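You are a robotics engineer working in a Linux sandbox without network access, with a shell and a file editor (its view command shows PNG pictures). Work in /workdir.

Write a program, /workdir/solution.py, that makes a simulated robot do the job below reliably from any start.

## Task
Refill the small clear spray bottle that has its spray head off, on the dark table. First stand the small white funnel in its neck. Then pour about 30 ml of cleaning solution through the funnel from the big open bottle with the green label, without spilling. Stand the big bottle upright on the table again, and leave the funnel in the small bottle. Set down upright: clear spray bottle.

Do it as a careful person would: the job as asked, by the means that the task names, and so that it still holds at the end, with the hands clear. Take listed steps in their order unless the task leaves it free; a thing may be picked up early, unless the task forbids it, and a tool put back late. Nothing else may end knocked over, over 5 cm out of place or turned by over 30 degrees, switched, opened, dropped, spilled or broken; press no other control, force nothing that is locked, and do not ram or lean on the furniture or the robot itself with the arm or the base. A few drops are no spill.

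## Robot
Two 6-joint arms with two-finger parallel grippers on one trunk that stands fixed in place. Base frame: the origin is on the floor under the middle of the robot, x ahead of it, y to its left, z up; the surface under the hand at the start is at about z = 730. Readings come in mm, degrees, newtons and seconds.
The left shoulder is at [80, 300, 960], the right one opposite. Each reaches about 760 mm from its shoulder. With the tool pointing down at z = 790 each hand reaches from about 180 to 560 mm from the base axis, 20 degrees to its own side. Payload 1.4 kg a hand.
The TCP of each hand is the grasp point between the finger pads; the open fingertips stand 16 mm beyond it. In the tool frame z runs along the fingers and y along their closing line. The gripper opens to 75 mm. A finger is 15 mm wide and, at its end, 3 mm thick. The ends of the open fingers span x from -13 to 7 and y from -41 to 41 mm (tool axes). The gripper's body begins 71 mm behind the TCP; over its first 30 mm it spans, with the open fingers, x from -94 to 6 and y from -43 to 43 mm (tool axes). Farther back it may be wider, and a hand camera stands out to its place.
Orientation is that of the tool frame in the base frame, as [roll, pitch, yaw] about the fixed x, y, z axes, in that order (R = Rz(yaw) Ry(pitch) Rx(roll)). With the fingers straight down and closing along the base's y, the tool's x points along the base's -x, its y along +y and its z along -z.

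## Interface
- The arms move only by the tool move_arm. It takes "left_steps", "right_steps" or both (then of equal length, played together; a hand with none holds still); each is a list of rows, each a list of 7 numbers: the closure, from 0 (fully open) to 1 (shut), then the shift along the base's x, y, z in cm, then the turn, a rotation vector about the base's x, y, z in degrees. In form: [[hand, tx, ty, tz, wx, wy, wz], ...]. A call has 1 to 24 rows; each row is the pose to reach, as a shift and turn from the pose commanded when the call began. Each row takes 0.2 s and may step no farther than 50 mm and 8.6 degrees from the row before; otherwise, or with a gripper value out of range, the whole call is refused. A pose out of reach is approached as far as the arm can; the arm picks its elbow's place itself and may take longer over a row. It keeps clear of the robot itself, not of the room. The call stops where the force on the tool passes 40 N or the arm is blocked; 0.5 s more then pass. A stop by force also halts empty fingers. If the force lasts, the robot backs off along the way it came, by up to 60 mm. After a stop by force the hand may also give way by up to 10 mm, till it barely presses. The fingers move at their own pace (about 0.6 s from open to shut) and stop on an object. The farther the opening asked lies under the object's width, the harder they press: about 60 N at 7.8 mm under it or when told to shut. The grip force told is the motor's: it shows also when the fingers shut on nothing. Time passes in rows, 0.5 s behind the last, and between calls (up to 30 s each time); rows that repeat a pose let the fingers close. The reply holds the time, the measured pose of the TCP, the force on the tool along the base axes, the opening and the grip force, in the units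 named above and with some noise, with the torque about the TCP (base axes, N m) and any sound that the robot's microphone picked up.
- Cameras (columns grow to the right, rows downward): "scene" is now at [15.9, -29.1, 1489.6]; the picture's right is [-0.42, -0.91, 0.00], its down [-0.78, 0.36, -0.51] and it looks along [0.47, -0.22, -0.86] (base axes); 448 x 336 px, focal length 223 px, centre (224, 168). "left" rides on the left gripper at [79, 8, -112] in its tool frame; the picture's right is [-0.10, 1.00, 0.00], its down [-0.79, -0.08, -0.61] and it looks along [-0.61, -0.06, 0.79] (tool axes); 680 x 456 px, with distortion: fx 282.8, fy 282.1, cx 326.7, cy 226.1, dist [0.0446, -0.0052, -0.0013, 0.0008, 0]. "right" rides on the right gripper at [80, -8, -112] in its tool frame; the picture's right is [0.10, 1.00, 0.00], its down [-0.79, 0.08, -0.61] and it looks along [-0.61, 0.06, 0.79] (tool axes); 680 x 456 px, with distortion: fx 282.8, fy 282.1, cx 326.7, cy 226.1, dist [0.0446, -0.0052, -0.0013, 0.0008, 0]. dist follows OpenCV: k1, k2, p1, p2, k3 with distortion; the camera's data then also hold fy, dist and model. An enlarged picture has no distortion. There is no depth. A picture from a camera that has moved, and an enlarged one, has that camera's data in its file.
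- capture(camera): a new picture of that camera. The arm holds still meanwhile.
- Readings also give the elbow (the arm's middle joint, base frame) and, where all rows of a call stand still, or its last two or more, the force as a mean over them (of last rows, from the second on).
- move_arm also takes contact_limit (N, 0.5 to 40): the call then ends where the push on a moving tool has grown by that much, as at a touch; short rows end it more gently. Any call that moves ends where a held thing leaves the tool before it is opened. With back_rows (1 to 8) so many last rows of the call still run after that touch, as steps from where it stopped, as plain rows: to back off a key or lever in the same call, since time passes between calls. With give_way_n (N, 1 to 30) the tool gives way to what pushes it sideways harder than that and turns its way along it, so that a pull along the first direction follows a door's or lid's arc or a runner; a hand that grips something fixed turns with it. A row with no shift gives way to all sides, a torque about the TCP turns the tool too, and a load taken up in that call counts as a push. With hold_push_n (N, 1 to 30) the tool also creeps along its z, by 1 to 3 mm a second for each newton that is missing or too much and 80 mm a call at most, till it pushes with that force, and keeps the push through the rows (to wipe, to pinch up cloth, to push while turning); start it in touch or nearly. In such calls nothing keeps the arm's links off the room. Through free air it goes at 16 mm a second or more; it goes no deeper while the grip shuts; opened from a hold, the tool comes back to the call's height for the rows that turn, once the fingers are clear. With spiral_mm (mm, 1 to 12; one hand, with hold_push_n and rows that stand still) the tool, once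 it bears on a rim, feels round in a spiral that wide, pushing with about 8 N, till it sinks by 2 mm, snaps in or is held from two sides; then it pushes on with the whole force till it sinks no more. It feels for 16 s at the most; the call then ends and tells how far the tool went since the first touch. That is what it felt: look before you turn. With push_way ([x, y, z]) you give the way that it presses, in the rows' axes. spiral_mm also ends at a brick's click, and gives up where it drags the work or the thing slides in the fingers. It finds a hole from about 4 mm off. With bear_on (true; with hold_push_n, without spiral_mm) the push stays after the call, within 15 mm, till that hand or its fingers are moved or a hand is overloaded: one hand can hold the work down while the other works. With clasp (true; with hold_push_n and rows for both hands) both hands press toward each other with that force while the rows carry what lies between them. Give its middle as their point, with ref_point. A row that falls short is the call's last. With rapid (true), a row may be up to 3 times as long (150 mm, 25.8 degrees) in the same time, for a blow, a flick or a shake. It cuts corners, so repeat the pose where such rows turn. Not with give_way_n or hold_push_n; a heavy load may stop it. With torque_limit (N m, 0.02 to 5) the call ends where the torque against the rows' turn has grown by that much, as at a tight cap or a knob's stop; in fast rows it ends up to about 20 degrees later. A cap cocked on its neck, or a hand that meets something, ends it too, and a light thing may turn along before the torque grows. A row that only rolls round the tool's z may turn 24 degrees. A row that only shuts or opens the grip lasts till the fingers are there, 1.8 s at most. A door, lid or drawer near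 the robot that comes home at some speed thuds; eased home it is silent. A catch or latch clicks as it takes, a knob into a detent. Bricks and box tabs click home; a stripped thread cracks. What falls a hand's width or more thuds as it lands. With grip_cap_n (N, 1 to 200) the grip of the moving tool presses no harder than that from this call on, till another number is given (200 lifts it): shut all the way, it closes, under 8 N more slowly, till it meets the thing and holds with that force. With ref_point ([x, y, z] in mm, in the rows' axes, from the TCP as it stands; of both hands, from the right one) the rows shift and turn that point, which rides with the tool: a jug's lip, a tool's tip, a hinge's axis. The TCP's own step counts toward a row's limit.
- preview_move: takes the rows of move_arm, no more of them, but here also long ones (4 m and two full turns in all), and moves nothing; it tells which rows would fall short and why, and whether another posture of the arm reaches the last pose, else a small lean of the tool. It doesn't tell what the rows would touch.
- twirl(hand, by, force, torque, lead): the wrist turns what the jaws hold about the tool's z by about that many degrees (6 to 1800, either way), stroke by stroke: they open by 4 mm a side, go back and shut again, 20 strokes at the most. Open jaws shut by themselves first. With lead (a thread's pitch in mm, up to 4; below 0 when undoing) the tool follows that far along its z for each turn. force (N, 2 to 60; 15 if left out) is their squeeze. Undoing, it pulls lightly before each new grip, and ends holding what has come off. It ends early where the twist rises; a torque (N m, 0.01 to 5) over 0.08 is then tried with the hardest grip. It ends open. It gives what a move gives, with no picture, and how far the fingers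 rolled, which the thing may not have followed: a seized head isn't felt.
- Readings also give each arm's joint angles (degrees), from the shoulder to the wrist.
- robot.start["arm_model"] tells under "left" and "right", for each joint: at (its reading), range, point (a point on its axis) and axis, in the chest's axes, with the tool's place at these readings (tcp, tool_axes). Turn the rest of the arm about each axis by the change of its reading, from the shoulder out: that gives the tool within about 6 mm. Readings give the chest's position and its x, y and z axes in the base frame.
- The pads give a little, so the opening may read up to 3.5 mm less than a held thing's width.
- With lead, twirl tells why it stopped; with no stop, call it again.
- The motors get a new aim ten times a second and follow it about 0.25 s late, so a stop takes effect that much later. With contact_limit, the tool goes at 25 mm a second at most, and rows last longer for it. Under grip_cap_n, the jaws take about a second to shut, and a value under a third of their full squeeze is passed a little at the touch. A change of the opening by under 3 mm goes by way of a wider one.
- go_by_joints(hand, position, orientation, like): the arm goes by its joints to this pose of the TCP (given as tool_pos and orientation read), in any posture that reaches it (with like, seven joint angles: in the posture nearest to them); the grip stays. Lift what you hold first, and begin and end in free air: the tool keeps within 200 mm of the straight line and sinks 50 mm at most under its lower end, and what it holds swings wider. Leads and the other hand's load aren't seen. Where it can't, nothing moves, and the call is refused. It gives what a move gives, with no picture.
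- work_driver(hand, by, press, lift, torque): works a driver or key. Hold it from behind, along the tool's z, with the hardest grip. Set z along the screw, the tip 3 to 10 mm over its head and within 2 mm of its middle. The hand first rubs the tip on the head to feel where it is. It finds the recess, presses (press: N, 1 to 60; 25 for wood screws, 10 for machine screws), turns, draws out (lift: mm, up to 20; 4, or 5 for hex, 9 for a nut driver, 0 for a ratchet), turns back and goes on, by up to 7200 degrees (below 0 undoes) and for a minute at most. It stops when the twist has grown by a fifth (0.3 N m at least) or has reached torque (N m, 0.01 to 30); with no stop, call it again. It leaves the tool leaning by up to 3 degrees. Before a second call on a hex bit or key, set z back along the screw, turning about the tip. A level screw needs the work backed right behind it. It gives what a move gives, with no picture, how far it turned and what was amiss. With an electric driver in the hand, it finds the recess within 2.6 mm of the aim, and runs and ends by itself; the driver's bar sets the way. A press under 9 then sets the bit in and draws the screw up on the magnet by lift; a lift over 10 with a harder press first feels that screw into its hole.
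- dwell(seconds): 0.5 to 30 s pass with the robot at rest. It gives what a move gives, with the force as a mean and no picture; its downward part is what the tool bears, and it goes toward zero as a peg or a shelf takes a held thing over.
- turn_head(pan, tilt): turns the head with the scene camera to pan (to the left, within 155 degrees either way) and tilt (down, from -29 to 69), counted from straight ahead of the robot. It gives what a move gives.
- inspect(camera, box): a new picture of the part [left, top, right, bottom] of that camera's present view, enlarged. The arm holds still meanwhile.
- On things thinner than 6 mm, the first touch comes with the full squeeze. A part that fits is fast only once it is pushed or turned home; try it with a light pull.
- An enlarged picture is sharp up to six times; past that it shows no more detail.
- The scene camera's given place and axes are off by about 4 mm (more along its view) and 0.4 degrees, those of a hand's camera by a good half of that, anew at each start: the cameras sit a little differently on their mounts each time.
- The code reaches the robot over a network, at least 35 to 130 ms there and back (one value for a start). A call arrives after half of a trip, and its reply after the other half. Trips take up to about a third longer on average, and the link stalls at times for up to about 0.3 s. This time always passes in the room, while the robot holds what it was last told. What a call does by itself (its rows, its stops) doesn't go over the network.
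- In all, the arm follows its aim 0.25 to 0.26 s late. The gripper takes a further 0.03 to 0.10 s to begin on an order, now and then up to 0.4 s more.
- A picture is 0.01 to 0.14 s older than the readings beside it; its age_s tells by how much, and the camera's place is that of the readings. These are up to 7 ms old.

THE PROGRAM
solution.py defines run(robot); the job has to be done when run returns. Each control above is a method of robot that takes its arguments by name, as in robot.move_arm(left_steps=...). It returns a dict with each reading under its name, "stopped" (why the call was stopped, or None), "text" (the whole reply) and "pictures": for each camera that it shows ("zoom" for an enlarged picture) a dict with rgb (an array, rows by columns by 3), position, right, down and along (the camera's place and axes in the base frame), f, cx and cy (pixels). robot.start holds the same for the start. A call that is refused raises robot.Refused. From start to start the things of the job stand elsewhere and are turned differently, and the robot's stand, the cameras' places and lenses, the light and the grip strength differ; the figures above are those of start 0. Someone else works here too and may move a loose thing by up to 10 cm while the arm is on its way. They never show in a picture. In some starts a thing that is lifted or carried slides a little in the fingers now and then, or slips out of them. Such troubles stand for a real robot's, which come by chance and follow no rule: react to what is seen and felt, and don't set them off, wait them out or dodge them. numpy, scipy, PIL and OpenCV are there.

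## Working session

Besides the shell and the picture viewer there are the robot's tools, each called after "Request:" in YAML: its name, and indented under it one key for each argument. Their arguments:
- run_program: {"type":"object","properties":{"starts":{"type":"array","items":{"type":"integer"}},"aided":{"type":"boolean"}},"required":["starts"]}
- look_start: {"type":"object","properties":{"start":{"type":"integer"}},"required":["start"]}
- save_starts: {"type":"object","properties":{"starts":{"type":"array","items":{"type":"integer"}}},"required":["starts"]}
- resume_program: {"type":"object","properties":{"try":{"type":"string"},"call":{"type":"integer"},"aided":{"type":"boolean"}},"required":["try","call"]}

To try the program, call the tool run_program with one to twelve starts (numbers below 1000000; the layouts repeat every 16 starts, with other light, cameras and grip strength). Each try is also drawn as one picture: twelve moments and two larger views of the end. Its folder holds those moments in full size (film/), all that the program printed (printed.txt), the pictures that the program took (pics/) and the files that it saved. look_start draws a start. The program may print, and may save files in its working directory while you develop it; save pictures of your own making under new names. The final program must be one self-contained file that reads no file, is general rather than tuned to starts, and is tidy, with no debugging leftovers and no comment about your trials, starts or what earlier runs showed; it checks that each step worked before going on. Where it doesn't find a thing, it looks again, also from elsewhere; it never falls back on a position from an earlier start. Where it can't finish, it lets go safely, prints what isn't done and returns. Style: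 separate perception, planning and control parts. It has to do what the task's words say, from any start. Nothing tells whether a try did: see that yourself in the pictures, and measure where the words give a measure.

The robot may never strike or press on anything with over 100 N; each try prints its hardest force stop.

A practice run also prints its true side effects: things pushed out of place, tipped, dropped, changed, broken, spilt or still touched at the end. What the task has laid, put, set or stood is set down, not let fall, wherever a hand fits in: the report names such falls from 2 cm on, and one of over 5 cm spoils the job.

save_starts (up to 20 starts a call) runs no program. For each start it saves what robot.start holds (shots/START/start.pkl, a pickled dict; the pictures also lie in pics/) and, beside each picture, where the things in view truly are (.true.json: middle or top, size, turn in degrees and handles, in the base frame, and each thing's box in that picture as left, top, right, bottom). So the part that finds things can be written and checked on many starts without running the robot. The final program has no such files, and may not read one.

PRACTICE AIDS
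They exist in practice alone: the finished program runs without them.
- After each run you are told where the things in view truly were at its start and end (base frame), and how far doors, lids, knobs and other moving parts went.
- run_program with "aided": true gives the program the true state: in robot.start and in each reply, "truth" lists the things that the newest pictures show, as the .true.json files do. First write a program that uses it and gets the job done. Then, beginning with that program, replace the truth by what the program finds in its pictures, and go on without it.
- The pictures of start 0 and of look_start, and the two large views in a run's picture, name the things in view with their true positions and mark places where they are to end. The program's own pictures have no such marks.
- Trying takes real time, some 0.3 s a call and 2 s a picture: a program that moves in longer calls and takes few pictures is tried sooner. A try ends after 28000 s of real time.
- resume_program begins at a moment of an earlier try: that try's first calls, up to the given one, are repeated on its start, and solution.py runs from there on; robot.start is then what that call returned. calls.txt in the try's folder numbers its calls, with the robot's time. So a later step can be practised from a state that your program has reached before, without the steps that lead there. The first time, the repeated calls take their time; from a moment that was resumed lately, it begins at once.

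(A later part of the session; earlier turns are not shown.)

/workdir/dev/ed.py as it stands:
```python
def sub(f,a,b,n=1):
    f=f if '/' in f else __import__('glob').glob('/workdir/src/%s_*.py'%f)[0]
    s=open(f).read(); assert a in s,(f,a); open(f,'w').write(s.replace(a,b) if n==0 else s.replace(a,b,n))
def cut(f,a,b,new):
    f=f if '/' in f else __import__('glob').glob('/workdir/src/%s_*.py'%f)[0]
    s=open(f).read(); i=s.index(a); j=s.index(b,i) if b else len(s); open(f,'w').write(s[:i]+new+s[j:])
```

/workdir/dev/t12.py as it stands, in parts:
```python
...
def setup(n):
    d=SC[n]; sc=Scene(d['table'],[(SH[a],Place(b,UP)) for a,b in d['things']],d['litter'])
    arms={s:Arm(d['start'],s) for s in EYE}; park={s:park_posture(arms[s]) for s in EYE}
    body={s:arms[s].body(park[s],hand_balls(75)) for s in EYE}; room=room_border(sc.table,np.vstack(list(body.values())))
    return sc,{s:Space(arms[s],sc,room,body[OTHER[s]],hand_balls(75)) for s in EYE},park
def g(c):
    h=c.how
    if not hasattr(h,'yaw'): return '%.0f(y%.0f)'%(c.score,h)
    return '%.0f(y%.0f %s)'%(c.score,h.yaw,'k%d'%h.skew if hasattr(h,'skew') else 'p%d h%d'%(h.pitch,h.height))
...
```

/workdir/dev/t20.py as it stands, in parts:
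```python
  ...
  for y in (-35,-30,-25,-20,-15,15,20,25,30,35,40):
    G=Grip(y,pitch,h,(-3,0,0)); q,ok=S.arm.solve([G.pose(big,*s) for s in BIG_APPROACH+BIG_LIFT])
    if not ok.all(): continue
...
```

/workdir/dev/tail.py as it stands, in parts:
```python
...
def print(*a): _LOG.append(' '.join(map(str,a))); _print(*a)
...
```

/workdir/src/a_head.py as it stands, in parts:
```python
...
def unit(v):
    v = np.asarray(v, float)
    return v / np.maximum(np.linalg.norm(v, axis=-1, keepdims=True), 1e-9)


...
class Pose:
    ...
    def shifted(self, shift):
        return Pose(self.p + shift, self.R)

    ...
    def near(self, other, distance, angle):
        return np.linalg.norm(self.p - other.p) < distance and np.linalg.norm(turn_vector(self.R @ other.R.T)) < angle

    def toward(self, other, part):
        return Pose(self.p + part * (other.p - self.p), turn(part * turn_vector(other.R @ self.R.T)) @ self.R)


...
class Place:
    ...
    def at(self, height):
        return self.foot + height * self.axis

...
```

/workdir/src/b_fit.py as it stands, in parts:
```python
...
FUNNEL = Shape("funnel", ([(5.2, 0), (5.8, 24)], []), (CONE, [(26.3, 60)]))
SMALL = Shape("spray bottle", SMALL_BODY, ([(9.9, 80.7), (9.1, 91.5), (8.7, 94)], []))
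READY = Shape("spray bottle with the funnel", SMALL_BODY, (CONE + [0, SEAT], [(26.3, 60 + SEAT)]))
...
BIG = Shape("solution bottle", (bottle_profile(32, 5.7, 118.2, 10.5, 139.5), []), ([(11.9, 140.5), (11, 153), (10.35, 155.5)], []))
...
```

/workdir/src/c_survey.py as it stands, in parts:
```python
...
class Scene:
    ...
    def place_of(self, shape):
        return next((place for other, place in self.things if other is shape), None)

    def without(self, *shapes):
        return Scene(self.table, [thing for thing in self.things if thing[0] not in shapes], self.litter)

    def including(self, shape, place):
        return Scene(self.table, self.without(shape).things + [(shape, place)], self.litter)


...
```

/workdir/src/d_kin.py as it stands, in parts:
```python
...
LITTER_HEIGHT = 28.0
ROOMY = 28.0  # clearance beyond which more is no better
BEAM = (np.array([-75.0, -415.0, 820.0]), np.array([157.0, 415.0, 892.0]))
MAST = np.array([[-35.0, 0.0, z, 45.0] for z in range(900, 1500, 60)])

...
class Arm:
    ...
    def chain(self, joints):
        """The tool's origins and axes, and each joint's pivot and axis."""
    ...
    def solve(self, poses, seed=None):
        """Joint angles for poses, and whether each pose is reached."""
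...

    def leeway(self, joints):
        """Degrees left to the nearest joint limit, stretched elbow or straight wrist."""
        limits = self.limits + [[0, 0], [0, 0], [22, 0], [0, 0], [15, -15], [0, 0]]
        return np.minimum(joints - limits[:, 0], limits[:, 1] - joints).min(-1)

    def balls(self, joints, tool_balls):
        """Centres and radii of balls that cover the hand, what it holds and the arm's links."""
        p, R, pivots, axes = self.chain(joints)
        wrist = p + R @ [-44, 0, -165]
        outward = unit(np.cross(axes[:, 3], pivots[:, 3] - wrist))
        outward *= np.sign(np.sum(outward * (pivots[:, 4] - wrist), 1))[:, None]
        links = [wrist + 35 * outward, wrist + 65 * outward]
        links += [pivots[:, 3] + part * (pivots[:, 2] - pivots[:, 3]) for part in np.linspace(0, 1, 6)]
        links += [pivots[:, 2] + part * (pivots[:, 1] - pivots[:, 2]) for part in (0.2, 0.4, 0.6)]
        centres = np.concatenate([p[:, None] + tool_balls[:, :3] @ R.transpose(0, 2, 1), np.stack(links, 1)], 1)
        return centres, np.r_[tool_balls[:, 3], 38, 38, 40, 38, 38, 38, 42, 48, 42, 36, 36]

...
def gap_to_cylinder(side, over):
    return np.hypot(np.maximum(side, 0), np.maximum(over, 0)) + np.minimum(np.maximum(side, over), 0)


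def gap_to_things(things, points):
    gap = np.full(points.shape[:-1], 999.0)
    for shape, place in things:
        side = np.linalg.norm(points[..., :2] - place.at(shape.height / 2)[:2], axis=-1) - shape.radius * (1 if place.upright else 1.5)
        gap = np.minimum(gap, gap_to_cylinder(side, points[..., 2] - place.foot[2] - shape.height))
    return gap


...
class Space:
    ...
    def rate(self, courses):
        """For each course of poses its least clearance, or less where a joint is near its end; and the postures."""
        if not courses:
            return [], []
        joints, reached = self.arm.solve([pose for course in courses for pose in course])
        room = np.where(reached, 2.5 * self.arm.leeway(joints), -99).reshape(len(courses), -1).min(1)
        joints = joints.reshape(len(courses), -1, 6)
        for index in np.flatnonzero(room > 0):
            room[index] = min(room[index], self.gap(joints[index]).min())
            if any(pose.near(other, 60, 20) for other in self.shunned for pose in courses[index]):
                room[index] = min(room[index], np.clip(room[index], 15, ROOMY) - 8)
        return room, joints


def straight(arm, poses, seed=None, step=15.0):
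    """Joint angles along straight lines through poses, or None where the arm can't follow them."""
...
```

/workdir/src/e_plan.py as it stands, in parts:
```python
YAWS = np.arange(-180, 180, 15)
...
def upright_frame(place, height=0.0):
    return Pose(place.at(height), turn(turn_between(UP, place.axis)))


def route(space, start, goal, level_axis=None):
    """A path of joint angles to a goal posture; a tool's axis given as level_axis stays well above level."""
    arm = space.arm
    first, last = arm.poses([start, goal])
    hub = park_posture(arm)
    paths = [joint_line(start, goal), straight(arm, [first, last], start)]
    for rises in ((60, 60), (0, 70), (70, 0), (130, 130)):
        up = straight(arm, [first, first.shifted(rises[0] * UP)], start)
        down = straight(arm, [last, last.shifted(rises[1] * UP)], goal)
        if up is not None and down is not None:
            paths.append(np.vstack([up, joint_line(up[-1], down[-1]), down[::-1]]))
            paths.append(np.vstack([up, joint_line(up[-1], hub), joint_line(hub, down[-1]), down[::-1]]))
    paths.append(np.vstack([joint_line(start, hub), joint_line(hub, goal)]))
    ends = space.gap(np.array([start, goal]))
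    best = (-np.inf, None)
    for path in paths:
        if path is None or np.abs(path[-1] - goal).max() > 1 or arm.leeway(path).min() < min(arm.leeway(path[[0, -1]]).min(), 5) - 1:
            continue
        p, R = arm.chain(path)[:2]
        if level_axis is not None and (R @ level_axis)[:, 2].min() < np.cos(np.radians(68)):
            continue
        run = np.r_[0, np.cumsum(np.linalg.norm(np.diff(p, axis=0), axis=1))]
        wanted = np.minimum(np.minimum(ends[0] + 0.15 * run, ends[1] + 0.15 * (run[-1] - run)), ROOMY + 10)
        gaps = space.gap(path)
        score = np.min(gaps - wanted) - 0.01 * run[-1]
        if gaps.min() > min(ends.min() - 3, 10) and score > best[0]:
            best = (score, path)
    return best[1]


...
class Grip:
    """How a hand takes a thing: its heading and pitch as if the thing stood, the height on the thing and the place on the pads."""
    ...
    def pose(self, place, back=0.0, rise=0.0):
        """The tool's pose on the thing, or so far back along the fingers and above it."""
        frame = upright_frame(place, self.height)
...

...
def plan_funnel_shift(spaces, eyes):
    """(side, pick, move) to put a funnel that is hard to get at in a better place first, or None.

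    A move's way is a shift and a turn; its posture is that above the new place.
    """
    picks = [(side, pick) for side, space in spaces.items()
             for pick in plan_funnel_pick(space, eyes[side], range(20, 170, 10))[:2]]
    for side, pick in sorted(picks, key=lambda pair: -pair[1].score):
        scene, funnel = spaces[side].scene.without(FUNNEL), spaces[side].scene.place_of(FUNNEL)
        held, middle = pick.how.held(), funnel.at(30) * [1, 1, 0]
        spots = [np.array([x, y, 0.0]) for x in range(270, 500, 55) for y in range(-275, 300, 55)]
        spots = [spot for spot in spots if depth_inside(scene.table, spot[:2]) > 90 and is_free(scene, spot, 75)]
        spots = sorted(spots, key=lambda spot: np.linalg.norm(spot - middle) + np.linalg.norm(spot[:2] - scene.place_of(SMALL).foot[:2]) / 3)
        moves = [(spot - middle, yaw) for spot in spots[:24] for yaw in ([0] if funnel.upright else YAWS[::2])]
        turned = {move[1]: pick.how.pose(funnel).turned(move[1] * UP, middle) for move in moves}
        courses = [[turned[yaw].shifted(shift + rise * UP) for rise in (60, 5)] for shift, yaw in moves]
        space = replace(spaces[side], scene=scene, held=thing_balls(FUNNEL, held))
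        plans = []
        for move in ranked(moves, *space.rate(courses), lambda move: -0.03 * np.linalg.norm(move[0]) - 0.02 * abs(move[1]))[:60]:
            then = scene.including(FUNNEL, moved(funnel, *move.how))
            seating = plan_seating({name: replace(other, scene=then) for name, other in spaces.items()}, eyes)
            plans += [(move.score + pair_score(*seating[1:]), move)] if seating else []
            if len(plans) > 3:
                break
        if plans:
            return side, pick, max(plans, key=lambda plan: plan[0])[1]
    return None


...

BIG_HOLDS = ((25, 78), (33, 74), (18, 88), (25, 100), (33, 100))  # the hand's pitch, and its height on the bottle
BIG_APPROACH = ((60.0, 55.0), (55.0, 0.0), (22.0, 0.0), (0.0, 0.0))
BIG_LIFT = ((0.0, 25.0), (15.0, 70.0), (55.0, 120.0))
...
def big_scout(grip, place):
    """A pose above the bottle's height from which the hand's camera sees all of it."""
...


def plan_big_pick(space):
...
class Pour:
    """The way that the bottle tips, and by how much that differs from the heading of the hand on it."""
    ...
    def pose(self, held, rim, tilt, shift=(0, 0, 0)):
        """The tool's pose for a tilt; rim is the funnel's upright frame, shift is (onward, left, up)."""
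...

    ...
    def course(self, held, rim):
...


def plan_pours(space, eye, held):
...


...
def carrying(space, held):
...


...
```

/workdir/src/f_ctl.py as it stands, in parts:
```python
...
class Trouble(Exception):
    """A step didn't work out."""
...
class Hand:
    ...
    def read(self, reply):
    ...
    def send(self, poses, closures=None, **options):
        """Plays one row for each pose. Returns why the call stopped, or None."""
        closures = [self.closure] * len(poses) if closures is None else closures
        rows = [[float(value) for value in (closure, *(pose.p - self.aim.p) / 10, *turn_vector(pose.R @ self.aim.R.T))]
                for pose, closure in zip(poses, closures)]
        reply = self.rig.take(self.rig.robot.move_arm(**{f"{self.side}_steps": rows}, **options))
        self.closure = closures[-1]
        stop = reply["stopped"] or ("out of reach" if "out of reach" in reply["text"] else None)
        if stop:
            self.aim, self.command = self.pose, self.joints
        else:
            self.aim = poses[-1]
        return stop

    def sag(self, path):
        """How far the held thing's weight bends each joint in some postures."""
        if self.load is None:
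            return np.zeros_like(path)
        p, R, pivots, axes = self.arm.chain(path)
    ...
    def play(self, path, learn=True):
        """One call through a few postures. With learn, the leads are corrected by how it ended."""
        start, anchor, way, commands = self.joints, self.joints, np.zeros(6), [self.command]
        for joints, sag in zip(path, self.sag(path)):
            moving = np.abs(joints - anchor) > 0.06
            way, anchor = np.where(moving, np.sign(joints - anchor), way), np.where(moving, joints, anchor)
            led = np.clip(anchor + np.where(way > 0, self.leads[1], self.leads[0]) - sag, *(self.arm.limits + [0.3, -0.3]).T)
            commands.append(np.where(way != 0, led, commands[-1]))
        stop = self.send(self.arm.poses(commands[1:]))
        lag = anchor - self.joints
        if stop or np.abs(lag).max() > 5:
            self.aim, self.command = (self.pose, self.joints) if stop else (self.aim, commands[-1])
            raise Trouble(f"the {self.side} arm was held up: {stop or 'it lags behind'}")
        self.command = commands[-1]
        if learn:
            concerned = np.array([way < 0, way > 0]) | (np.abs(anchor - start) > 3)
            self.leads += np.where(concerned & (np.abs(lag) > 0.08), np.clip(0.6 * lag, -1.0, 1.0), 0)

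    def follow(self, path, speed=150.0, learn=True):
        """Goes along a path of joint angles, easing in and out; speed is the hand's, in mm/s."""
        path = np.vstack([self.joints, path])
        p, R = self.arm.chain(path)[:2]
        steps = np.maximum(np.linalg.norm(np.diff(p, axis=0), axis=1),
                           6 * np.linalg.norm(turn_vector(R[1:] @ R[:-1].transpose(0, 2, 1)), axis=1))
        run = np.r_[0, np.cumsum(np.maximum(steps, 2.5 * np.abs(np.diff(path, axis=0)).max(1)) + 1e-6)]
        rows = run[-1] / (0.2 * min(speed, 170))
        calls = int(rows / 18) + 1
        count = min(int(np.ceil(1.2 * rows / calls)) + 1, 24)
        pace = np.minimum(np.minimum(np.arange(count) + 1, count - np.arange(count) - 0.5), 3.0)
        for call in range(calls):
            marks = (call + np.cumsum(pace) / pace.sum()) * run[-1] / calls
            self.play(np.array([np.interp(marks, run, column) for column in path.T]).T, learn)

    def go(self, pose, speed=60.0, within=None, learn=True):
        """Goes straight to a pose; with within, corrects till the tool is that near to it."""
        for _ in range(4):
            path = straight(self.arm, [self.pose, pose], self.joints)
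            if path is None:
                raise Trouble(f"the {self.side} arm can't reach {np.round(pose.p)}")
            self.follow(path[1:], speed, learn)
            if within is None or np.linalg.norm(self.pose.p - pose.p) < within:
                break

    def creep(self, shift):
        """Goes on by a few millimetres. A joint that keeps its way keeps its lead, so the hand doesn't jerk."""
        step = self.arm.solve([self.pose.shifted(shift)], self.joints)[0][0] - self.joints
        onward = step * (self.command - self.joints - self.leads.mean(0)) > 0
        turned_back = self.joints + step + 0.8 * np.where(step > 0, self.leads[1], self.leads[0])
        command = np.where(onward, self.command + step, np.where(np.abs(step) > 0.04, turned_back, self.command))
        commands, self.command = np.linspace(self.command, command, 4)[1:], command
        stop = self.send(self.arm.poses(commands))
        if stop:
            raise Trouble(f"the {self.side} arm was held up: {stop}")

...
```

View /workdir/runs/027_start59/film.png

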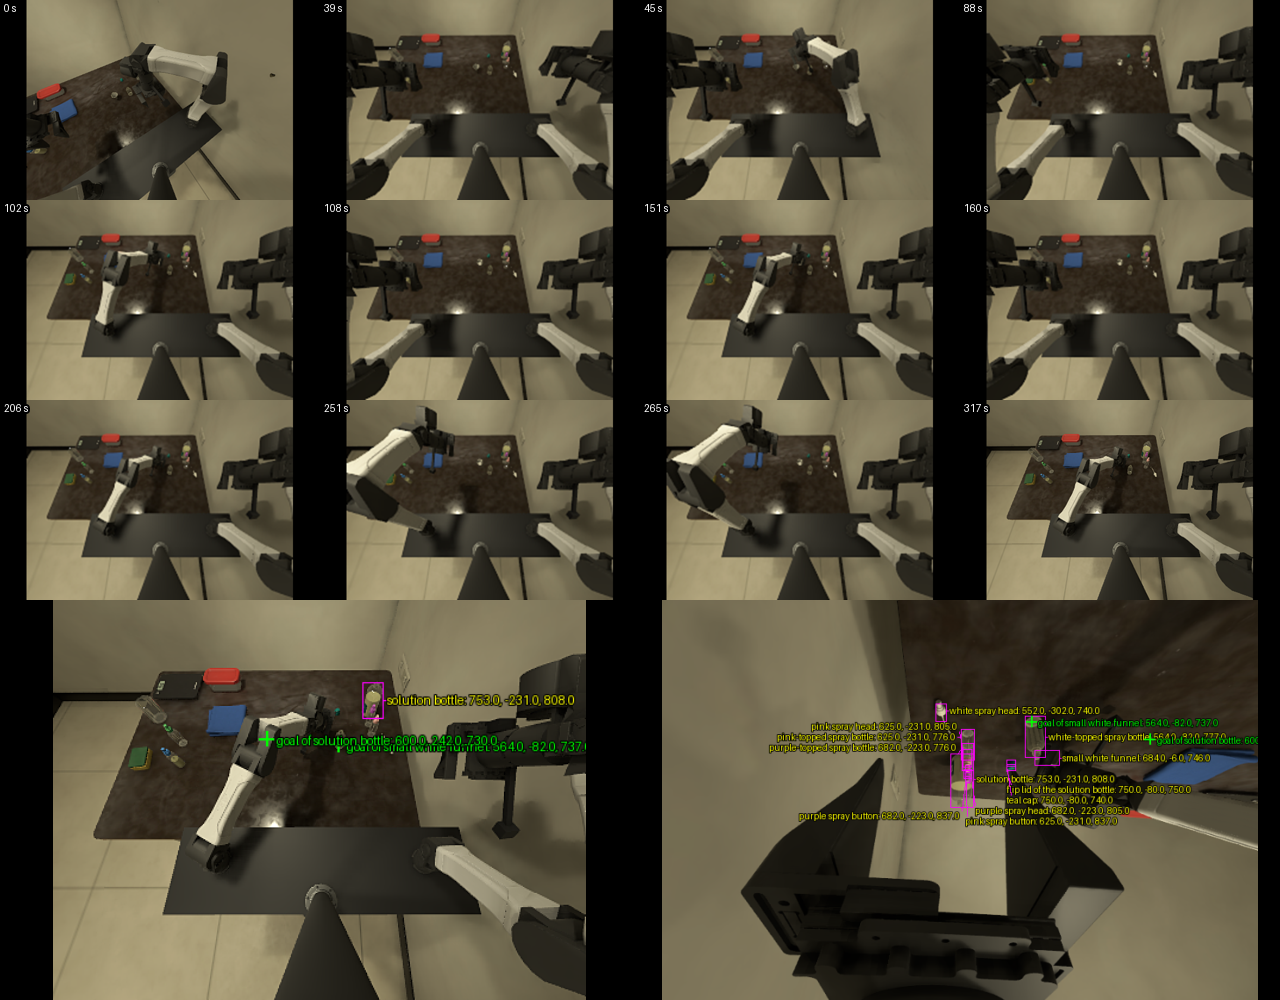

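```bash
cd /workdir && sed -n 43,60p runs/027_start70/log.txt | cut -c1-200; sed -n 77,86p runs/027_start70/log.txt | cut -c1-200; echo; sed -n 65,82p runs/027_start73/log.txt | cut -c1-200; sed -n 102,110p runs/027_start73/log.txt | cut -c1-200
```

```text
 79.8 #72 f119 v24 plan ['right', '20 Grip(yaw=(10), pitch=33, height=100, pad=(-3, 0, 0))', '20 Pour(yaw=(90), skew=15)', '27 (array([237.4, 161.1, 967.2]),)']
102.8 #74 f119 v24 travel left [230.6  29.5 936.6] lag [ 0.   0.1 -0.   0.4  0.2  0.1]
102.8 #75 f124 v25 sight left spray bottle with the funnel [ 237.6 -206.   720. ] [ 0.7 -1.7] s1.00 m0.72 (rigid 0.85 cone 0.72 body 0.71) S[242, -213, 777] t0
107.3 #76 f124 v25 travel right [ 526.1 -233.9  906.2] lag [-0.2 -0.4  0.1  0.6 -0.  -0. ]
107.3 #77 f126 v26 sight right solution bottle [ 680.9 -209.4  725.6] [0.1 1.8] s1.00 m0.78 B[680, -210, 808] t0
110.5 #79 f128 v27 sight right solution bottle [ 680.1 -214.1  727.3] [1.3 2.3] s0.56 m0.74 B[680, -210, 808] t0
112.6 #81 f130 v28 sight right solution bottle [ 684.2 -213.1  727.2] [-0.3  1.3] s0.79 m0.75 B[680, -210, 808] t0
114.5 #83 f132 v29 sight right solution bottle [ 684.6 -212.3  727.7] [-0.5  1.5] s0.84 m0.70 B[680, -210, 808] t0
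116.2 #85 f134 v30 sight right solution bottle [ 683.9 -210.2  728.3] [0.3 1.5] s0.69 m0.69 B[680, -210, 808] t0
119.4 #88 f142 v31 held [12.  -0.6 11.7] [-48.9   0.7 -29.8] s0.54 m0.61 open 63.3 51.4 | at [ 684.3 -208.5  806.4] t2.8 B[680, -210, 808] t0
121.8 #89 f142 v31    go err [ -2.7  -2.3 -13.2] [-0.1  1.  -0.1]
125.9 #92 f150 v32 held [12.2 -0.2 12.2] [-48.8   0.8 -30. ] s0.52 m0.36 open 63.3 51.6 | at [ 642.3 -214.3  959.9] t2.8 B[637, -216, 960] t0
136.1 #94 f150 v32 travel right [ 334.8 -236.   928.8] lag [ 0.   0.1 -0.4  0.7 -0.1 -0.3]
136.1 #95 f152 v33 held [13.7 -0.3 10.6] [-47.8   0.7 -31.6] s0.53 m0.82 open 63.3 51.4 | at [ 335.5 -251.2  920. ] t63.9 B[331, -251, 918] t63
138.1 #98 f162 v35 held [14.2 -0.2 10.4] [-47.7   0.7 -31.7] s0.53 m0.81 open 63.3 51.8 | at [ 343.  -261.5  917.3] t65.2 B[339, -260, 914] t64
143.6 #102 f170 v37 held [14.1 -0.2 10.5] [-47.4   0.9 -32.2] s0.53 m0.78 open 63.3 51.8 | at [ 242.2 -307.   887.3] t71.8 B[238, -306, 883] t71
143.6 #102 f170 v37 rim [ 245.  -218.5  857.3] [1.4 1.7] F[242, -213, 828] t2 centre-rim [ -2.7 -88.2  30.1]
143.6 #103 f174 v38 sight left spray bottle with the funnel [ 237.9 -207.   718.7] [ 0.8 -2.2] s1.00 m0.82 (rigid 0.71 cone 0.80 body 0.82) S[242, -213, 777] t0
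169.2 #139 f176 v56 level 39.75 B[242, -304, 885] t74
184.8 #143 f176 v56 travel right [ 629.1 -215.   983.7] lag [-0.  -0.6 -0.1 -0.1 -0.  -0.1]
184.8 #144 f184 v57 held [12.8  0.2 11.2] [-48.    1.  -31.2] s0.50 m0.36 open 62.9 50.4 | at [ 631.7 -214.4  966.7] t1.3 B[628, -214, 968] t2
188.8 #146 f192 v58 held [11.5 -0.4 12.5] [-48.9   0.8 -29.8] s0.52 m0.40 open 62.9 50.3 | at [ 687.6 -209.8  852.2] t2.2 B[682, -209, 853] t1
204.1 #152 f192 v58 travel right [ 226.2 -294.7 1090.4] lag [ 0.2 -0.8  0.6 -1.   0.2  0.3]
210.2 #154 f192 v58 travel left [ 225.2  295.6 1090.3] lag [-0.3 -0.3  0.2 -0.3 -0.2 -0.1]
211.3 #165 f221 v60 survey [('solution bottle', [681.0, -206.0]), ('capped bottle', [476.0, -170.0]), ('capped bottle', [419.0, -178.0]), ('spray bottle with the funnel', [237.0, -210.0])]
Done: the funnel stands in the spray bottle, which holds about 26 ml.

210.7 #135 f200 v41 plan ['right', '21 Grip(yaw=(5), pitch=25, height=78, pad=(-3, 0, 0))', '26 Pour(yaw=(-90), skew=-15)', '27 (array([160.1, -11.4, 967.2]),)']
230.9 #136 f200 v41 travel left [274.2 -85.4 938.9] lag [ 0.1  0.3 -0.9  1.  -0.   0.1]
230.9 #137 f204 v42 sight left spray bottle with the funnel [ 490.1 -206.1  749.2] [-2.5  0.4] s1.00 m0.89 (rigid 0.85 cone 0.86 body 0.89) S[481, -194, 777] t0
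235.2 #138 f204 v42 travel right [ 544.4 -348.6  903.1] lag [ 0.1  0.1  0.2 -0.1  0.2  0.3]
235.2 #139 f206 v43 sight right solution bottle [ 707.8 -338.5  757.3] [-5.3  1.5] s1.00 m0.71 B[693, -333, 808] t0
239.1 #141 f208 v44 sight right solution bottle [ 701.5 -336.9  756.9] [-5.1  1.4] s0.60 m0.72 B[693, -333, 808] t0
241.1 #143 f210 v45 sight right solution bottle [ 695.9 -335.2  755.9] [-5.4  1.7] s0.92 m0.63 B[693, -333, 808] t0
242.8 #145 f212 v46 sight right solution bottle [ 693.9 -334.7  754.4] [-4.9  1.9] s0.96 m0.66 B[693, -333, 808] t0
244.1 #147 f214 v47 sight right solution bottle [ 693.7 -334.7  752.6] [-5.2  2. ] s0.70 m0.79 B[693, -333, 808] t0
247.3 #150 f216 v48 held [-1.9 -0.3 -1.7] [-51.2  -0.  -25.8] s0.44 m1.00 open 62.9 52.3 | at [ 685.1 -333.   830.7] t6.8 B[693, -334, 808] t0
252.7 #154 f218 v49 held [-1.9 -0.3 -2.3] [-51.1   0.2 -25.9] s0.44 m0.94 open 62.9 52.5 | at [ 632.5 -333.5  969.8] t7.5 B[641, -330, 943] t0
262.5 #156 f218 v49 travel right [ 578.7 -150.5  920.3] lag [ 0.  -0.7  0.7 -0.3 -0.1  0.2]
262.5 #157 f220 v50 held [-2.7  0.1 -0.8] [-51.5   0.4 -25. ] s0.45 m0.97 open 62.9 52.6 | at [ 578.9 -152.9  921. ] t63.2 B[577, -159, 909] t63
264.6 #160 f228 v52 held [-2.7  0.  -0.8] [-51.6   0.3 -25. ] s0.45 m0.99 open 62.9 52.6 | at [ 581.5 -146.8  929.6] t65.3 B[581, -153, 914] t65
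269.8 #164 f236 v54 held [-3.1  0.   0.2] [-52.1   0.3 -23.8] s0.47 m0.96 open 62.9 52.3 | at [ 482.3 -103.8  900.2] t71.8 B[484, -109, 888] t69
269.8 #164 f236 v54 rim [ 484.3 -190.   870.5] [-5.1 -0.8] F[481, -194, 828] t1 centre-rim [-1.9 85.9 29.7]
269.8 #165 f240 v55 sight left spray bottle with the funnel [ 489.4 -205.2  749.7] [-2.8  0.6] s1.00 m0.94 (rigid 0.86 cone 0.94 body 0.87) S[481, -194, 777] t0
271.4 #168 f242 v57 level 0.0 B[483, -109, 886] t69
298.8 #209 f242 v77 level 44.75 B[483, -110, 887] t75
314.4 #213 f242 v77 travel right [ 646.4 -340.8  955.5] lag [-0.1 -0.2 -0.7  0.1 -0.2  0.1]
314.4 #214 f244 v78 held [-1.9 -0.4 -2.1] [-51.   -0.1 -26. ] s0.44 m1.00 open 62.8 52.2 | at [ 645.3 -341.3  957.8] t2.8 B[652, -338, 934] t5
317.3 #216 f246 v79 held [-1.8 -0.4 -2.1] [-51.   -0.1 -26.1] s0.44 m0.99 open 62.8 52.4 | at [ 687.1 -332.9  872.9] t5.9 B[695, -334, 848] t2
331.6 #222 f246 v79 travel right [ 222.4 -294.7 1094. ] lag [ 0.  -0.5 -0.7  0.6 -0.2 -0.2]
336.4 #223 f246 v79 travel left [ 224.  295. 1093.] lag [ 0.   0.3 -0.9  0.8 -0.  -0.2]
337.4 #234 f274 v81 survey [('capped bottle', [506.0, -276.0]), ('capped bottle', [450.0, -284.0]), ('solution bottle', [697.0, -337.0]), ('spray bottle with the funnel', [480.0, -197.0])]
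Done: the funnel stands in the spray bottle, which holds about 30 ml.
```

View /workdir/runs/027_start70/film.png

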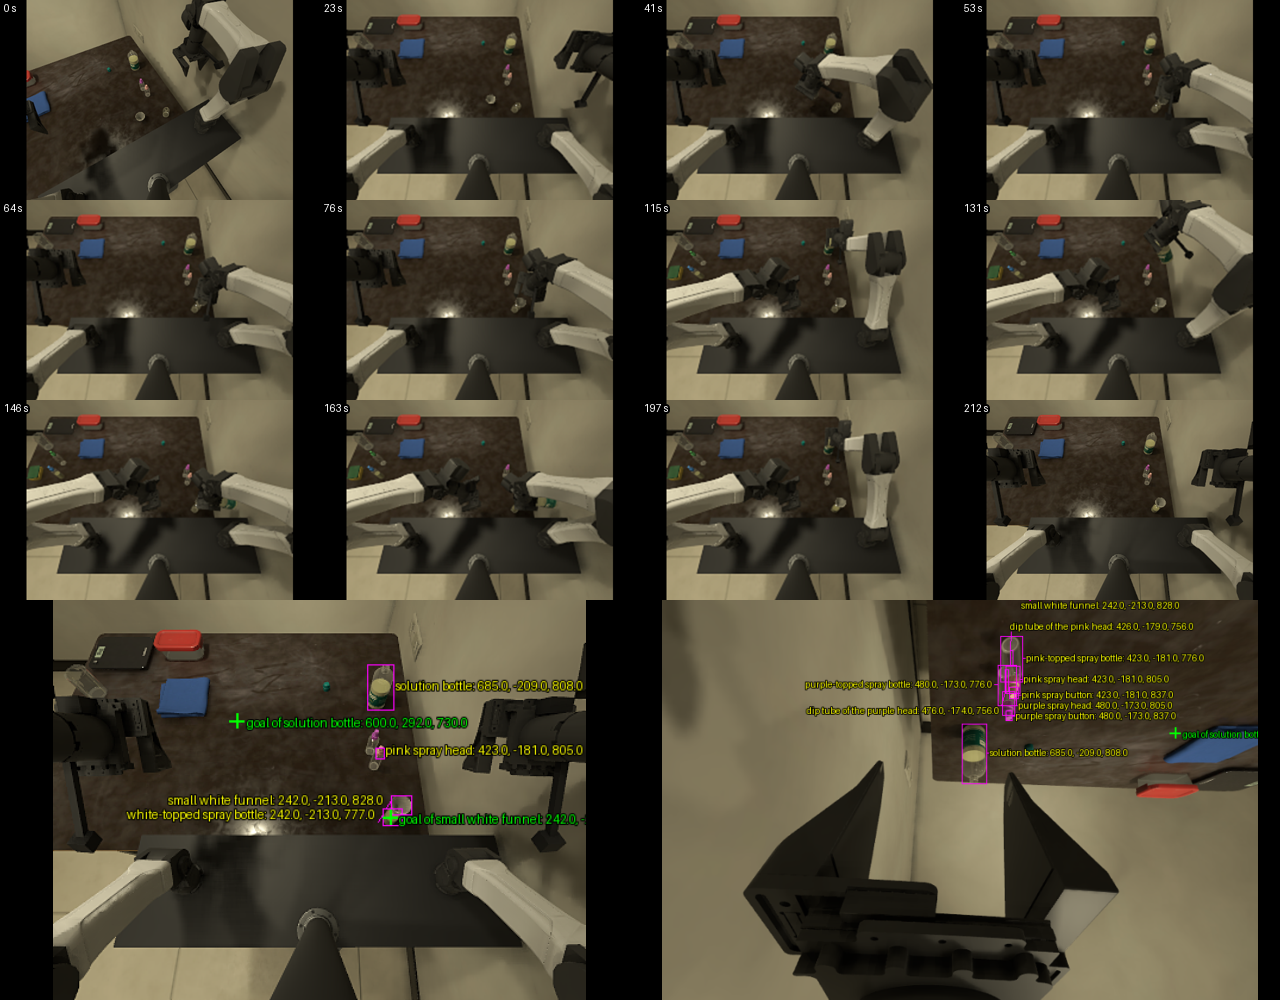

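```bash
cd /workdir && cp -r src dev/src_ctx7 && python3 - <<'EOF'
exec(open('dev/ed.py').read())
cut('d','    def leeway(self, joints):','    def balls(self','''    def slack(self, joints):
        """How much farther the wrist could go before the elbow is straight."""
        shoulder, elbow, wrist = self.chain(joints)[2][:, 1:4].transpose(1, 0, 2)
        return np.linalg.norm([elbow - shoulder, wrist - elbow], axis=-1).sum(0) - np.linalg.norm(wrist - shoulder, axis=-1)

    def leeway(self, joints):
        """The room, in mm of the hand's way, before a joint's limit, a straight wrist or a straight elbow."""
        limits = self.limits + [[0, 0], [0, 0], [22, 0], [0, 0], [15, -15], [0, 0]]
        return np.minimum(2.5 * np.minimum(joints - limits[:, 0], limits[:, 1] - joints).min(-1), self.slack(joints) - LEAST_SLACK)

    def within_reach(self, pose, seed):
        """A pose, drawn a little toward the shoulder if it would stretch the arm too far."""
        poses = [pose.shifted(distance * unit(self.pivots[1] - pose.p)) for distance in range(30)]
        joints, reached = self.solve(poses, seed)
        return poses[np.argmax(reached & (self.slack(joints) > LEAST_SLACK))]

''')
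sub('d','ROOMY = 28.0  # clearance beyond which more is no better\n','ROOMY = 28.0  # clearance beyond which more is no better\nLEAST_SLACK = 7.0  # an arm that is stretched farther swings and overshoots\n')
sub('d','np.where(reached, 2.5 * self.arm.leeway(joints), -99)','np.where(reached, self.arm.leeway(joints), -99)')
sub('d','''        side = np.linalg.norm(points[..., :2] - place.at(shape.height / 2)[:2], axis=-1) - shape.radius * (1 if place.upright else 1.5)
        gap = np.minimum(gap, gap_to_cylinder(side, points[..., 2] - place.foot[2] - shape.height))
''','''        side = np.linalg.norm(points[..., :2] - place.at(shape.height / 2)[:2], axis=-1) - (0 if place.upright else 13)
        for radius, height in (profile.max(0) for profile, _ in shape.parts):
            gap = np.minimum(gap, gap_to_cylinder(side - radius, points[..., 2] - place.foot[2] - height))
''')
sub('e','min(arm.leeway(path[[0, -1]]).min(), 5) - 1:','min(arm.leeway(path[[0, -1]]).min(), 12) - 2:')
cut('e','BIG_HOLDS =','BIG_LIFT','''BIG_HOLDS = ((25, 78), (33, 74), (18, 88), (25, 100), (33, 100), (25, 110), (17, 108), (10, 110))  # the hand's pitch, and its height
BIG_APPROACH = ((60.0, 55.0), (55.0, 20.0), (22.0, 8.0), (0.0, 0.0))
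''')
sub('e','range(20, 170, 10))[:2]]','range(-30, 210, 10))[:2]]')
sub('f','''        closures = [self.closure] * len(poses) if closures is None else closures
''','''        if not poses[0].near(self.aim, 45, 8):
            self.send([self.aim.toward(poses[0], part) for part in np.linspace(0, 1, 13)[1:]])
        closures = [self.closure] * len(poses) if closures is None else closures
''')
cut('f','        if stop or np.abs(lag).max() > 5:','    def follow','''        if stop:
            raise Trouble(f"the {self.side} arm was held up: {stop}")
        self.command = commands[-1]
        if np.abs(lag).max() > 5:
            raise Trouble(f"the {self.side} arm lags behind")
        if learn:
            concerned = np.array([way < 0, way > 0]) | (np.abs(anchor - start) > 3)
            self.leads += np.where(concerned & (np.abs(lag) > 0.08), np.clip(0.6 * lag, -1.0, 1.0), 0)

''')
sub('f','''        run = np.r_[0, np.cumsum(np.maximum(steps, 2.5 * np.abs(np.diff(path, axis=0)).max(1)) + 1e-6)]
''','''        bends = np.abs(np.diff(path, axis=0)).max(1) * np.interp(self.arm.slack(path[1:]), (10, 40), (8, 2.5))
        run = np.r_[0, np.cumsum(np.maximum(steps, bends) + 1e-6)]
''')
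cut('f','    def go(self, pose','    def creep','''    def go(self, pose, speed=60.0, learn=True):
        """Goes straight to a pose, or nearly to one that is just out of reach."""
        path = straight(self.arm, [self.pose, self.arm.within_reach(pose, self.joints)], self.joints)
        if path is None:
            raise Trouble(f"the {self.side} arm can't reach {np.round(pose.p)}")
        self.follow(path[1:], speed, learn)

''')
EOF
grep -n "within=" src/*.py; cat > dev/t21.py <<'EOF'
__name__='x'; exec(open('/workdir/dev/t12.py').read())
sc,sp,park=setup(2); a=sp['right'].arm; print(a.pivots, a.limits.T)
for j in (13.8,24,33,42,52,62): print(j,a.slack(np.array([0,60,j,20,90,0.])))
EOF
python3 dev/t21.py; nproc; for l in "0 1 2 3" "4 5 6 7" "8 9 10 11" "12 14 15"; do python3 dev/t12.py $l > dev/o_${l%% *}.txt 2>&1 & done; wait; cat dev/o_{0,4,8,12}.txt
```

```text
[[  59.88 -300.12  919.2 ]
 [  76.18 -288.53  960.1 ]
 [  73.48 -290.43 1224.1 ]
 [ 274.04 -147.21 1277.9 ]
 [ 307.25 -123.62 1204.6 ]
 [ 275.54 -146.21 1168.6 ]] [[-148.  -88.    2.  -88.    2. -118.]
 [ 173.  118.  175.   88.  178.  118.]]
13.8 [0.]
24 [2.06]
33 [7.26]
42 [15.6]
52 [28.48]
62 [45.07]
2
0 right 27(y30 p70 h57) 28(y45) | right 20(y5 p25 h78) 26(y-60 k-15) L28 az75 el20 d420 5s 48s
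1 right 27(y45 p70 h57) 28(y15) | right 20(y25 p25 h100) 26(y-90 k-15) L23 az135 el28 d420 4s 17s
2 right 27(y60 p70 h57) 28(y30) | right 12(y0 p17 h108) 26(y0 k-15) L29 az75 el20 d420 4s 12s
3 right 25(y60 p55 h57) 28(y45) | left 21(y5 p25 h78) 22(y-135 k-30) L32 az-120 el20 d340 2s 10s
4 right 27(y45 p70 h57) 28(y0) | right 11(y5 p17 h108) 26(y-45 k-15) L23 az90 el20 d420 6s 13s
5 right 25(y15 p80 h57) 21(y75) | right 19(y-45 p25 h78) 22(y15 k30) L19 az135 el28 d520 5s 20s
6 right 24(y60 p80 h57) 27(y0) | right 20(y10 p33 h100) 18(y90 k15) L27 az90 el28 d420 5s 22s
7 right 27(y75 p70 h57) 28(y30) | right 21(y20 p25 h78) 26(y-15 k-15) L31 az90 el20 d420 4s 16s
8 right 27(y75 p70 h57) 28(y30) | right 21(y5 p25 h78) 26(y-15 k-15) L29 az75 el20 d420 6s 19s
9 SHIFT right 12(y-15 p120 h61) 25 (array([67.26, 58.15,  0.  ]), 0) | right 21(y5 p25 h78) 24(y-30 k-15) L28 az90 el20 d420 30s 18s
10 right 26(y30 p62 h57) 28(y0) | right 18(y20 p25 h78) 22(y-45 k-30) L23 az90 el20 d420 3s 13s
11 right 23(y30 p48 h57) 28(y30) | right 2(y-20 p25 h100) 9(y-60 k-45) L23 az165 el28 d520 1s 6s
12 left 27(y-15 p70 h57) 27(y-15) | left 21(y0 p25 h78) 22(y15 k30) L31 az-120 el20 d420 5s 19s
14 right 27(y15 p70 h57) 28(y15) | right 20(y-20 p25 h78) 22(y-30 k-30) L26 az90 el20 d420 5s 17s
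15 right 27(y15 p70 h57) 28(y-15) | right 20(y-20 p25 h78) 26(y-105 k-15) L21 az135 el28 d420 4s 19s
```

```bash
cd /workdir && cat > dev/t22.py <<'EOF'
__name__='x'; exec(open('/workdir/dev/t12.py').read())
n=int(sys.argv[1]); sc,sp,park=setup(n); sc=sc.without(FUNNEL,SMALL).including(READY,sc.place_of(SMALL)); sp={s:replace(sp[s],scene=sc) for s in sp}
for side,space in sp.items():
    P=plan_big_pick(space); picks={(p.how.pitch,p.how.height):p for p in P[::-1]}
    for p in picks.values():
        held=p.how.held(); S=replace(space,scene=sc.without(BIG)); big=sc.place_of(BIG)
        q=S.arm.solve([big_scout(p.how,big)]+[p.how.pose(big,*s) for s in BIG_APPROACH+BIG_LIFT])[0]
        print(side,g(p),'gap',S.gap(q).round(),'slack',S.arm.slack(q).round(),[g(x) for x in plan_pours(carrying(space,held),EYE[side],held)[:5]])
EOF
python3 dev/t22.py 11; python3 dev/t22.py 2
```

```text
right -5(y-20 p17 h108) gap [51. 29. 27. 20.  8.  9. 25. 61.] slack [54. 77. 77. 52. 34. 34. 42. 59.] ['13(y-30 k-45)', '13(y75 k45)', '13(y-60 k-45)', '13(y-45 k-45)', '13(y90 k45)']
right 1(y25 p25 h110) gap [52. 65. 28. 18. 11. 24. 46. 98.] slack [72. 64. 67. 43. 26. 24. 29. 42.] ['8(y-60 k-45)', '8(y-75 k-45)', '8(y135 k45)', '8(y-90 k-45)', '8(y150 k45)']
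right 2(y-20 p25 h100) gap [51. 32. 27. 20. 10. 15. 34. 76.] slack [54. 53. 56. 34. 18. 17. 21. 33.] ['9(y-60 k-45)', '9(y-45 k-45)', '9(y90 k45)', '9(y-75 k-45)', '9(y135 k45)']
right 12(y0 p17 h108) gap [101. 100.  68.  46.  32.  57.  86. 101.] slack [72. 84. 83. 52. 30. 30. 41. 66.] ['26(y0 k-15)', '26(y60 k15)', '26(y75 k15)', '26(y-15 k-15)', '24(y75 k30)']
right 3(y0 p10 h110) gap [101.  83.  47.  29.  17.  42.  87. 101.] slack [ 72. 100.  96.  63.  41.  42.  56.  87.] ['26(y-30 k-15)', '26(y-15 k-15)', '26(y0 k-15)', '26(y15 k-15)', '26(y45 k15)']
right 9(y0 p18 h88) gap [101.  88.  51.  29.  14.  39.  83. 101.] slack [72. 83. 81. 49. 28. 29. 41. 68.] ['28(y-75 k-30)', '28(y-60 k-30)', '28(y-45 k-30)', '28(y-30 k-30)', '28(y-15 k-30)']
right 5(y0 p25 h78) gap [101.  95.  65.  39.  22.  47.  77.  99.] slack [72. 63. 62. 33. 13. 13. 23. 45.] ['26(y75 k15)', '26(y-15 k-15)', '24(y0 k-15)', '22(y0 k-30)', '22(y75 k30)']
```

```bash
cd /workdir && cat > dev/t23.py <<'EOF'
__name__='x'; exec(open('/workdir/dev/t12.py').read())
n=int(sys.argv[1]); sc,sp,park=setup(n); sc=sc.without(FUNNEL,SMALL).including(READY,sc.place_of(SMALL)); sp={s:replace(sp[s],scene=sc) for s in sp}
rim=upright_frame(sc.place_of(READY),READY.height)
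for p,h in ((25,100),(17,108),(18,88)):
  held=Grip(0,p,h,(-3,0,0)).held(); S=carrying(sp['right'],held)
  for k in (-60,-45,-30,30,45,60):
    R=[]
    for y in YAWS:
        q,ok=S.arm.solve(Pour(y,k).course(held,rim))
        if ok.all(): R.append((min(S.arm.leeway(q).min(),S.gap(q).min()),y,q,S.gap(q),S.arm.slack(q)))
    for r in sorted(R,key=lambda r:-r[0])[:1]: print(p,h,'k',k,'y',r[1],'room %.0f'%r[0],'q87',r[2][-1].round(),'gap',r[3].round(),'slack',r[4].round(),'lee',S.arm.leeway(r[2]).round())
EOF
python3 dev/t23.py 11
```

```text
25 100 k -60 y -60 room -0 q87 [ 17.  39. 103. -17.  55.  79.] gap [32. 40. 14.  5. -0.] slack [ 92. 139. 148. 149. 149.] lee [ 85. 132. 128. 112.  96.]
25 100 k -45 y -60 room 10 q87 [17. 40. 89. 11. 59. 77.] gap [38. 45. 22. 15. 10.] slack [ 35.  98. 108. 109. 109.] lee [ 28.  91. 101. 102. 102.]
25 100 k 45 y 90 room 10 q87 [ 32.  47.  75.  31. 132. -56.] gap [38. 35. 22. 15. 10.] slack [18. 89. 92. 83. 72.] lee [11. 82. 85. 76. 65.]
25 100 k 60 y 105 room -0 q87 [ 31.  40. 102. -15. 127. -77.] gap [32. 15. -0.  2. -0.] slack [ 90. 138. 146. 146. 146.] lee [ 83. 131. 123. 107.  90.]
17 108 k -60 y -15 room 5 q87 [10. 59. 57. 51. 30. 21.] gap [35. 39. 14.  8.  5.] slack [28. 83. 77. 58. 37.] lee [21. 59. 52. 43. 30.]
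17 108 k -45 y -30 room 14 q87 [14. 49. 69. 39. 48. 44.] gap [41. 43. 22. 17. 14.] slack [25. 95. 93. 78. 60.] lee [18. 88. 86. 71. 53.]
17 108 k 45 y 75 room 14 q87 [ 34.  50.  67.  43. 133. -41.] gap [30. 43. 22. 17. 14.] slack [22. 92. 90. 73. 54.] lee [15. 85. 83. 66. 47.]
17 108 k 60 y 60 room 5 q87 [ 37.  62.  51.  58. 150. -17.] gap [35. 39. 14.  8.  5.] slack [22. 76. 69. 49. 27.] lee [15. 56. 50. 41. 20.]
18 88 k -60 y -60 room 9 q87 [ 20.  36. 109. -22.  65.  82.] gap [28. 44. 19. 11.  9.] slack [114. 158. 166. 167. 167.] lee [107. 132. 122. 108.  91.]
18 88 k -45 y -30 room 19 q87 [15. 46. 75. 36. 48. 45.] gap [36. 48. 28. 22. 19.] slack [ 36. 107. 105.  90.  72.] lee [ 29. 100.  98.  83.  65.]
18 88 k 45 y 75 room 19 q87 [ 32.  47.  73.  40. 133. -42.] gap [30. 48. 28. 22. 19.] slack [ 34. 104. 102.  85.  66.] lee [27. 97. 95. 78. 59.]
18 88 k 60 y 60 room 9 q87 [ 36.  57.  60.  54. 150. -17.] gap [28. 44. 19. 11.  9.] slack [37. 91. 84. 64. 42.] lee [30. 56. 50. 41. 32.]
```

```bash
cd /workdir && cat > dev/t23.py <<'EOF'
__name__='x'; exec(open('/workdir/dev/t12.py').read())
n=int(sys.argv[1]); sc,sp,park=setup(n); sc=sc.without(FUNNEL,SMALL).including(READY,sc.place_of(SMALL)); sp={s:replace(sp[s],scene=sc) for s in sp}
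rim=upright_frame(sc.place_of(READY),READY.height)
for p,h in ((25,100),(17,108)):
  held=Grip(0,p,h,(-3,0,0)).held(); S=carrying(sp['right'],held)
  for k in (-37,-30,-15,15,30,37):
    R=[]
    for y in YAWS:
        q,ok=S.arm.solve(Pour(y,k).course(held,rim))
        if ok[1:].all(): R.append((min(S.arm.leeway(q[1:]).min(),S.gap(q[1:]).min())+0.01*S.arm.slack(q)[0],y,q,S.gap(q),S.arm.slack(q),ok))
    for r in sorted(R,key=lambda r:-r[0])[:2]: print(p,h,'k',k,'y',r[1],'room %.0f'%r[0],'q87',r[2][-1].round(),'gap',r[3].round(),'slack',r[4].round(),'lee',S.arm.leeway(r[2]).round(),r[5][0])
EOF
python3 dev/t23.py 11
```

```text
25 100 k -37 y -90 room 16 q87 [ 23.  38.  90.  10.  82. 107.] gap [44. 48. 27. 20. 16.] slack [ 14.  55.  78.  95. 111.] lee [ 7. 46. 43. 37. 28.] True
25 100 k -37 y -75 room 16 q87 [20. 40. 87. 15. 71. 92.] gap [44. 48. 27. 20. 16.] slack [  9.  68.  85.  94. 102.] lee [ 2. 61. 78. 72. 64.] True
25 100 k -30 y -90 room 21 q87 [ 22.  41.  82.  22.  80. 108.] gap [34. 51. 31. 24. 21.] slack [ 3. 31. 54. 72. 89.] lee [-4. 24. 35. 31. 25.] False
25 100 k -30 y -45 room 21 q87 [17. 55. 55. 55. 57. 59.] gap [29. 51. 31. 24. 21.] slack [ 3. 49. 53. 44. 32.] lee [-55.  42.  46.  37.  25.] False
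25 100 k -15 y -60 room -26 q87 [19. 65. 33. 72. 66. 77.] gap [16. 60. 40. 34. 31.] slack [ 3.  0. 10. 10.  7.] lee [-55. -26.   3.   3.   0.] False
25 100 k 15 y 105 room -13 q87 [ 28.  67.  29.  75. 115. -75.] gap [17. 15. -0.  2. 13.] slack [ 3.  0. 10.  9.  4.] lee [-55. -13.   3.   2.  -3.] False
25 100 k 30 y 90 room 21 q87 [ 31.  57.  52.  58. 124. -56.] gap [21. 37. 24. 24. 21.] slack [ 3. 48. 51. 41. 28.] lee [-55.  41.  44.  34.  21.] False
25 100 k 30 y 135 room 18 q87 [  25.   41.   82.   22.  102. -106.] gap [34. 31. 19. 18. 21.] slack [ 3. 33. 56. 73. 88.] lee [-4. 26. 40. 36. 30.] False
25 100 k 37 y 135 room 16 q87 [  24.   39.   90.   10.  100. -105.] gap [44. 31. 19. 18. 16.] slack [ 14.  57.  79.  96. 111.] lee [ 7. 50. 48. 42. 33.] True
25 100 k 37 y 90 room 16 q87 [ 31.  51.  64.  45. 128. -56.] gap [34. 37. 25. 20. 16.] slack [ 3. 68. 71. 61. 49.] lee [-54.  61.  64.  54.  42.] False
17 108 k -37 y -75 room 19 q87 [22. 38. 89. 16. 80. 94.] gap [46. 46. 25. 21. 19.] slack [ 15.  71.  89.  98. 106.] lee [ 8. 64. 75. 69. 61.] True
17 108 k -37 y -60 room 19 q87 [19. 40. 84. 23. 69. 79.] gap [46. 46. 25. 21. 19.] slack [14. 83. 94. 95. 93.] lee [ 7. 76. 87. 88. 86.] True
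17 108 k -30 y -75 room 24 q87 [22. 41. 79. 29. 79. 94.] gap [36. 50. 28. 25. 24.] slack [ 3. 45. 63. 72. 81.] lee [-4. 38. 56. 64. 59.] False
17 108 k -30 y -45 room 24 q87 [18. 49. 63. 47. 64. 62.] gap [37. 50. 28. 25. 24.] slack [ 3. 63. 68. 59. 47.] lee [-55.  56.  61.  52.  40.] False
17 108 k -15 y -60 room -5 q87 [20. 61. 38. 69. 74. 79.] gap [18. 58. 36. 33. 31.] slack [ 3.  2. 14. 14. 12.] lee [-55.  -5.   7.   7.   5.] False
17 108 k 15 y 105 room -3 q87 [ 27.  62.  36.  71. 107. -77.] gap [19. 15. -0.  2. 13.] slack [ 3.  4. 15. 14. 10.] lee [-55.  -3.   8.   7.   3.] False
17 108 k 30 y 90 room 24 q87 [ 30.  50.  61.  49. 117. -59.] gap [30. 37. 24. 25. 24.] slack [ 3. 64. 67. 57. 44.] lee [-55.  57.  60.  50.  37.] False
17 108 k 30 y 135 room 18 q87 [  23.   41.   80.   27.   93. -107.] gap [36. 31. 19. 18. 21.] slack [ 3. 27. 51. 68. 84.] lee [-4. 20. 35. 32. 27.] False
17 108 k 37 y 90 room 19 q87 [ 31.  46.  73.  37. 121. -60.] gap [40. 37. 25. 21. 19.] slack [ 7. 85. 89. 79. 67.] lee [ 0. 78. 82. 72. 60.] True
17 108 k 37 y 75 room 19 q87 [ 32.  54.  56.  55. 126. -41.] gap [25. 46. 25. 21. 19.] slack [ 0. 75. 72. 55. 34.] lee [-22.  68.  65.  48.  27.] False
```

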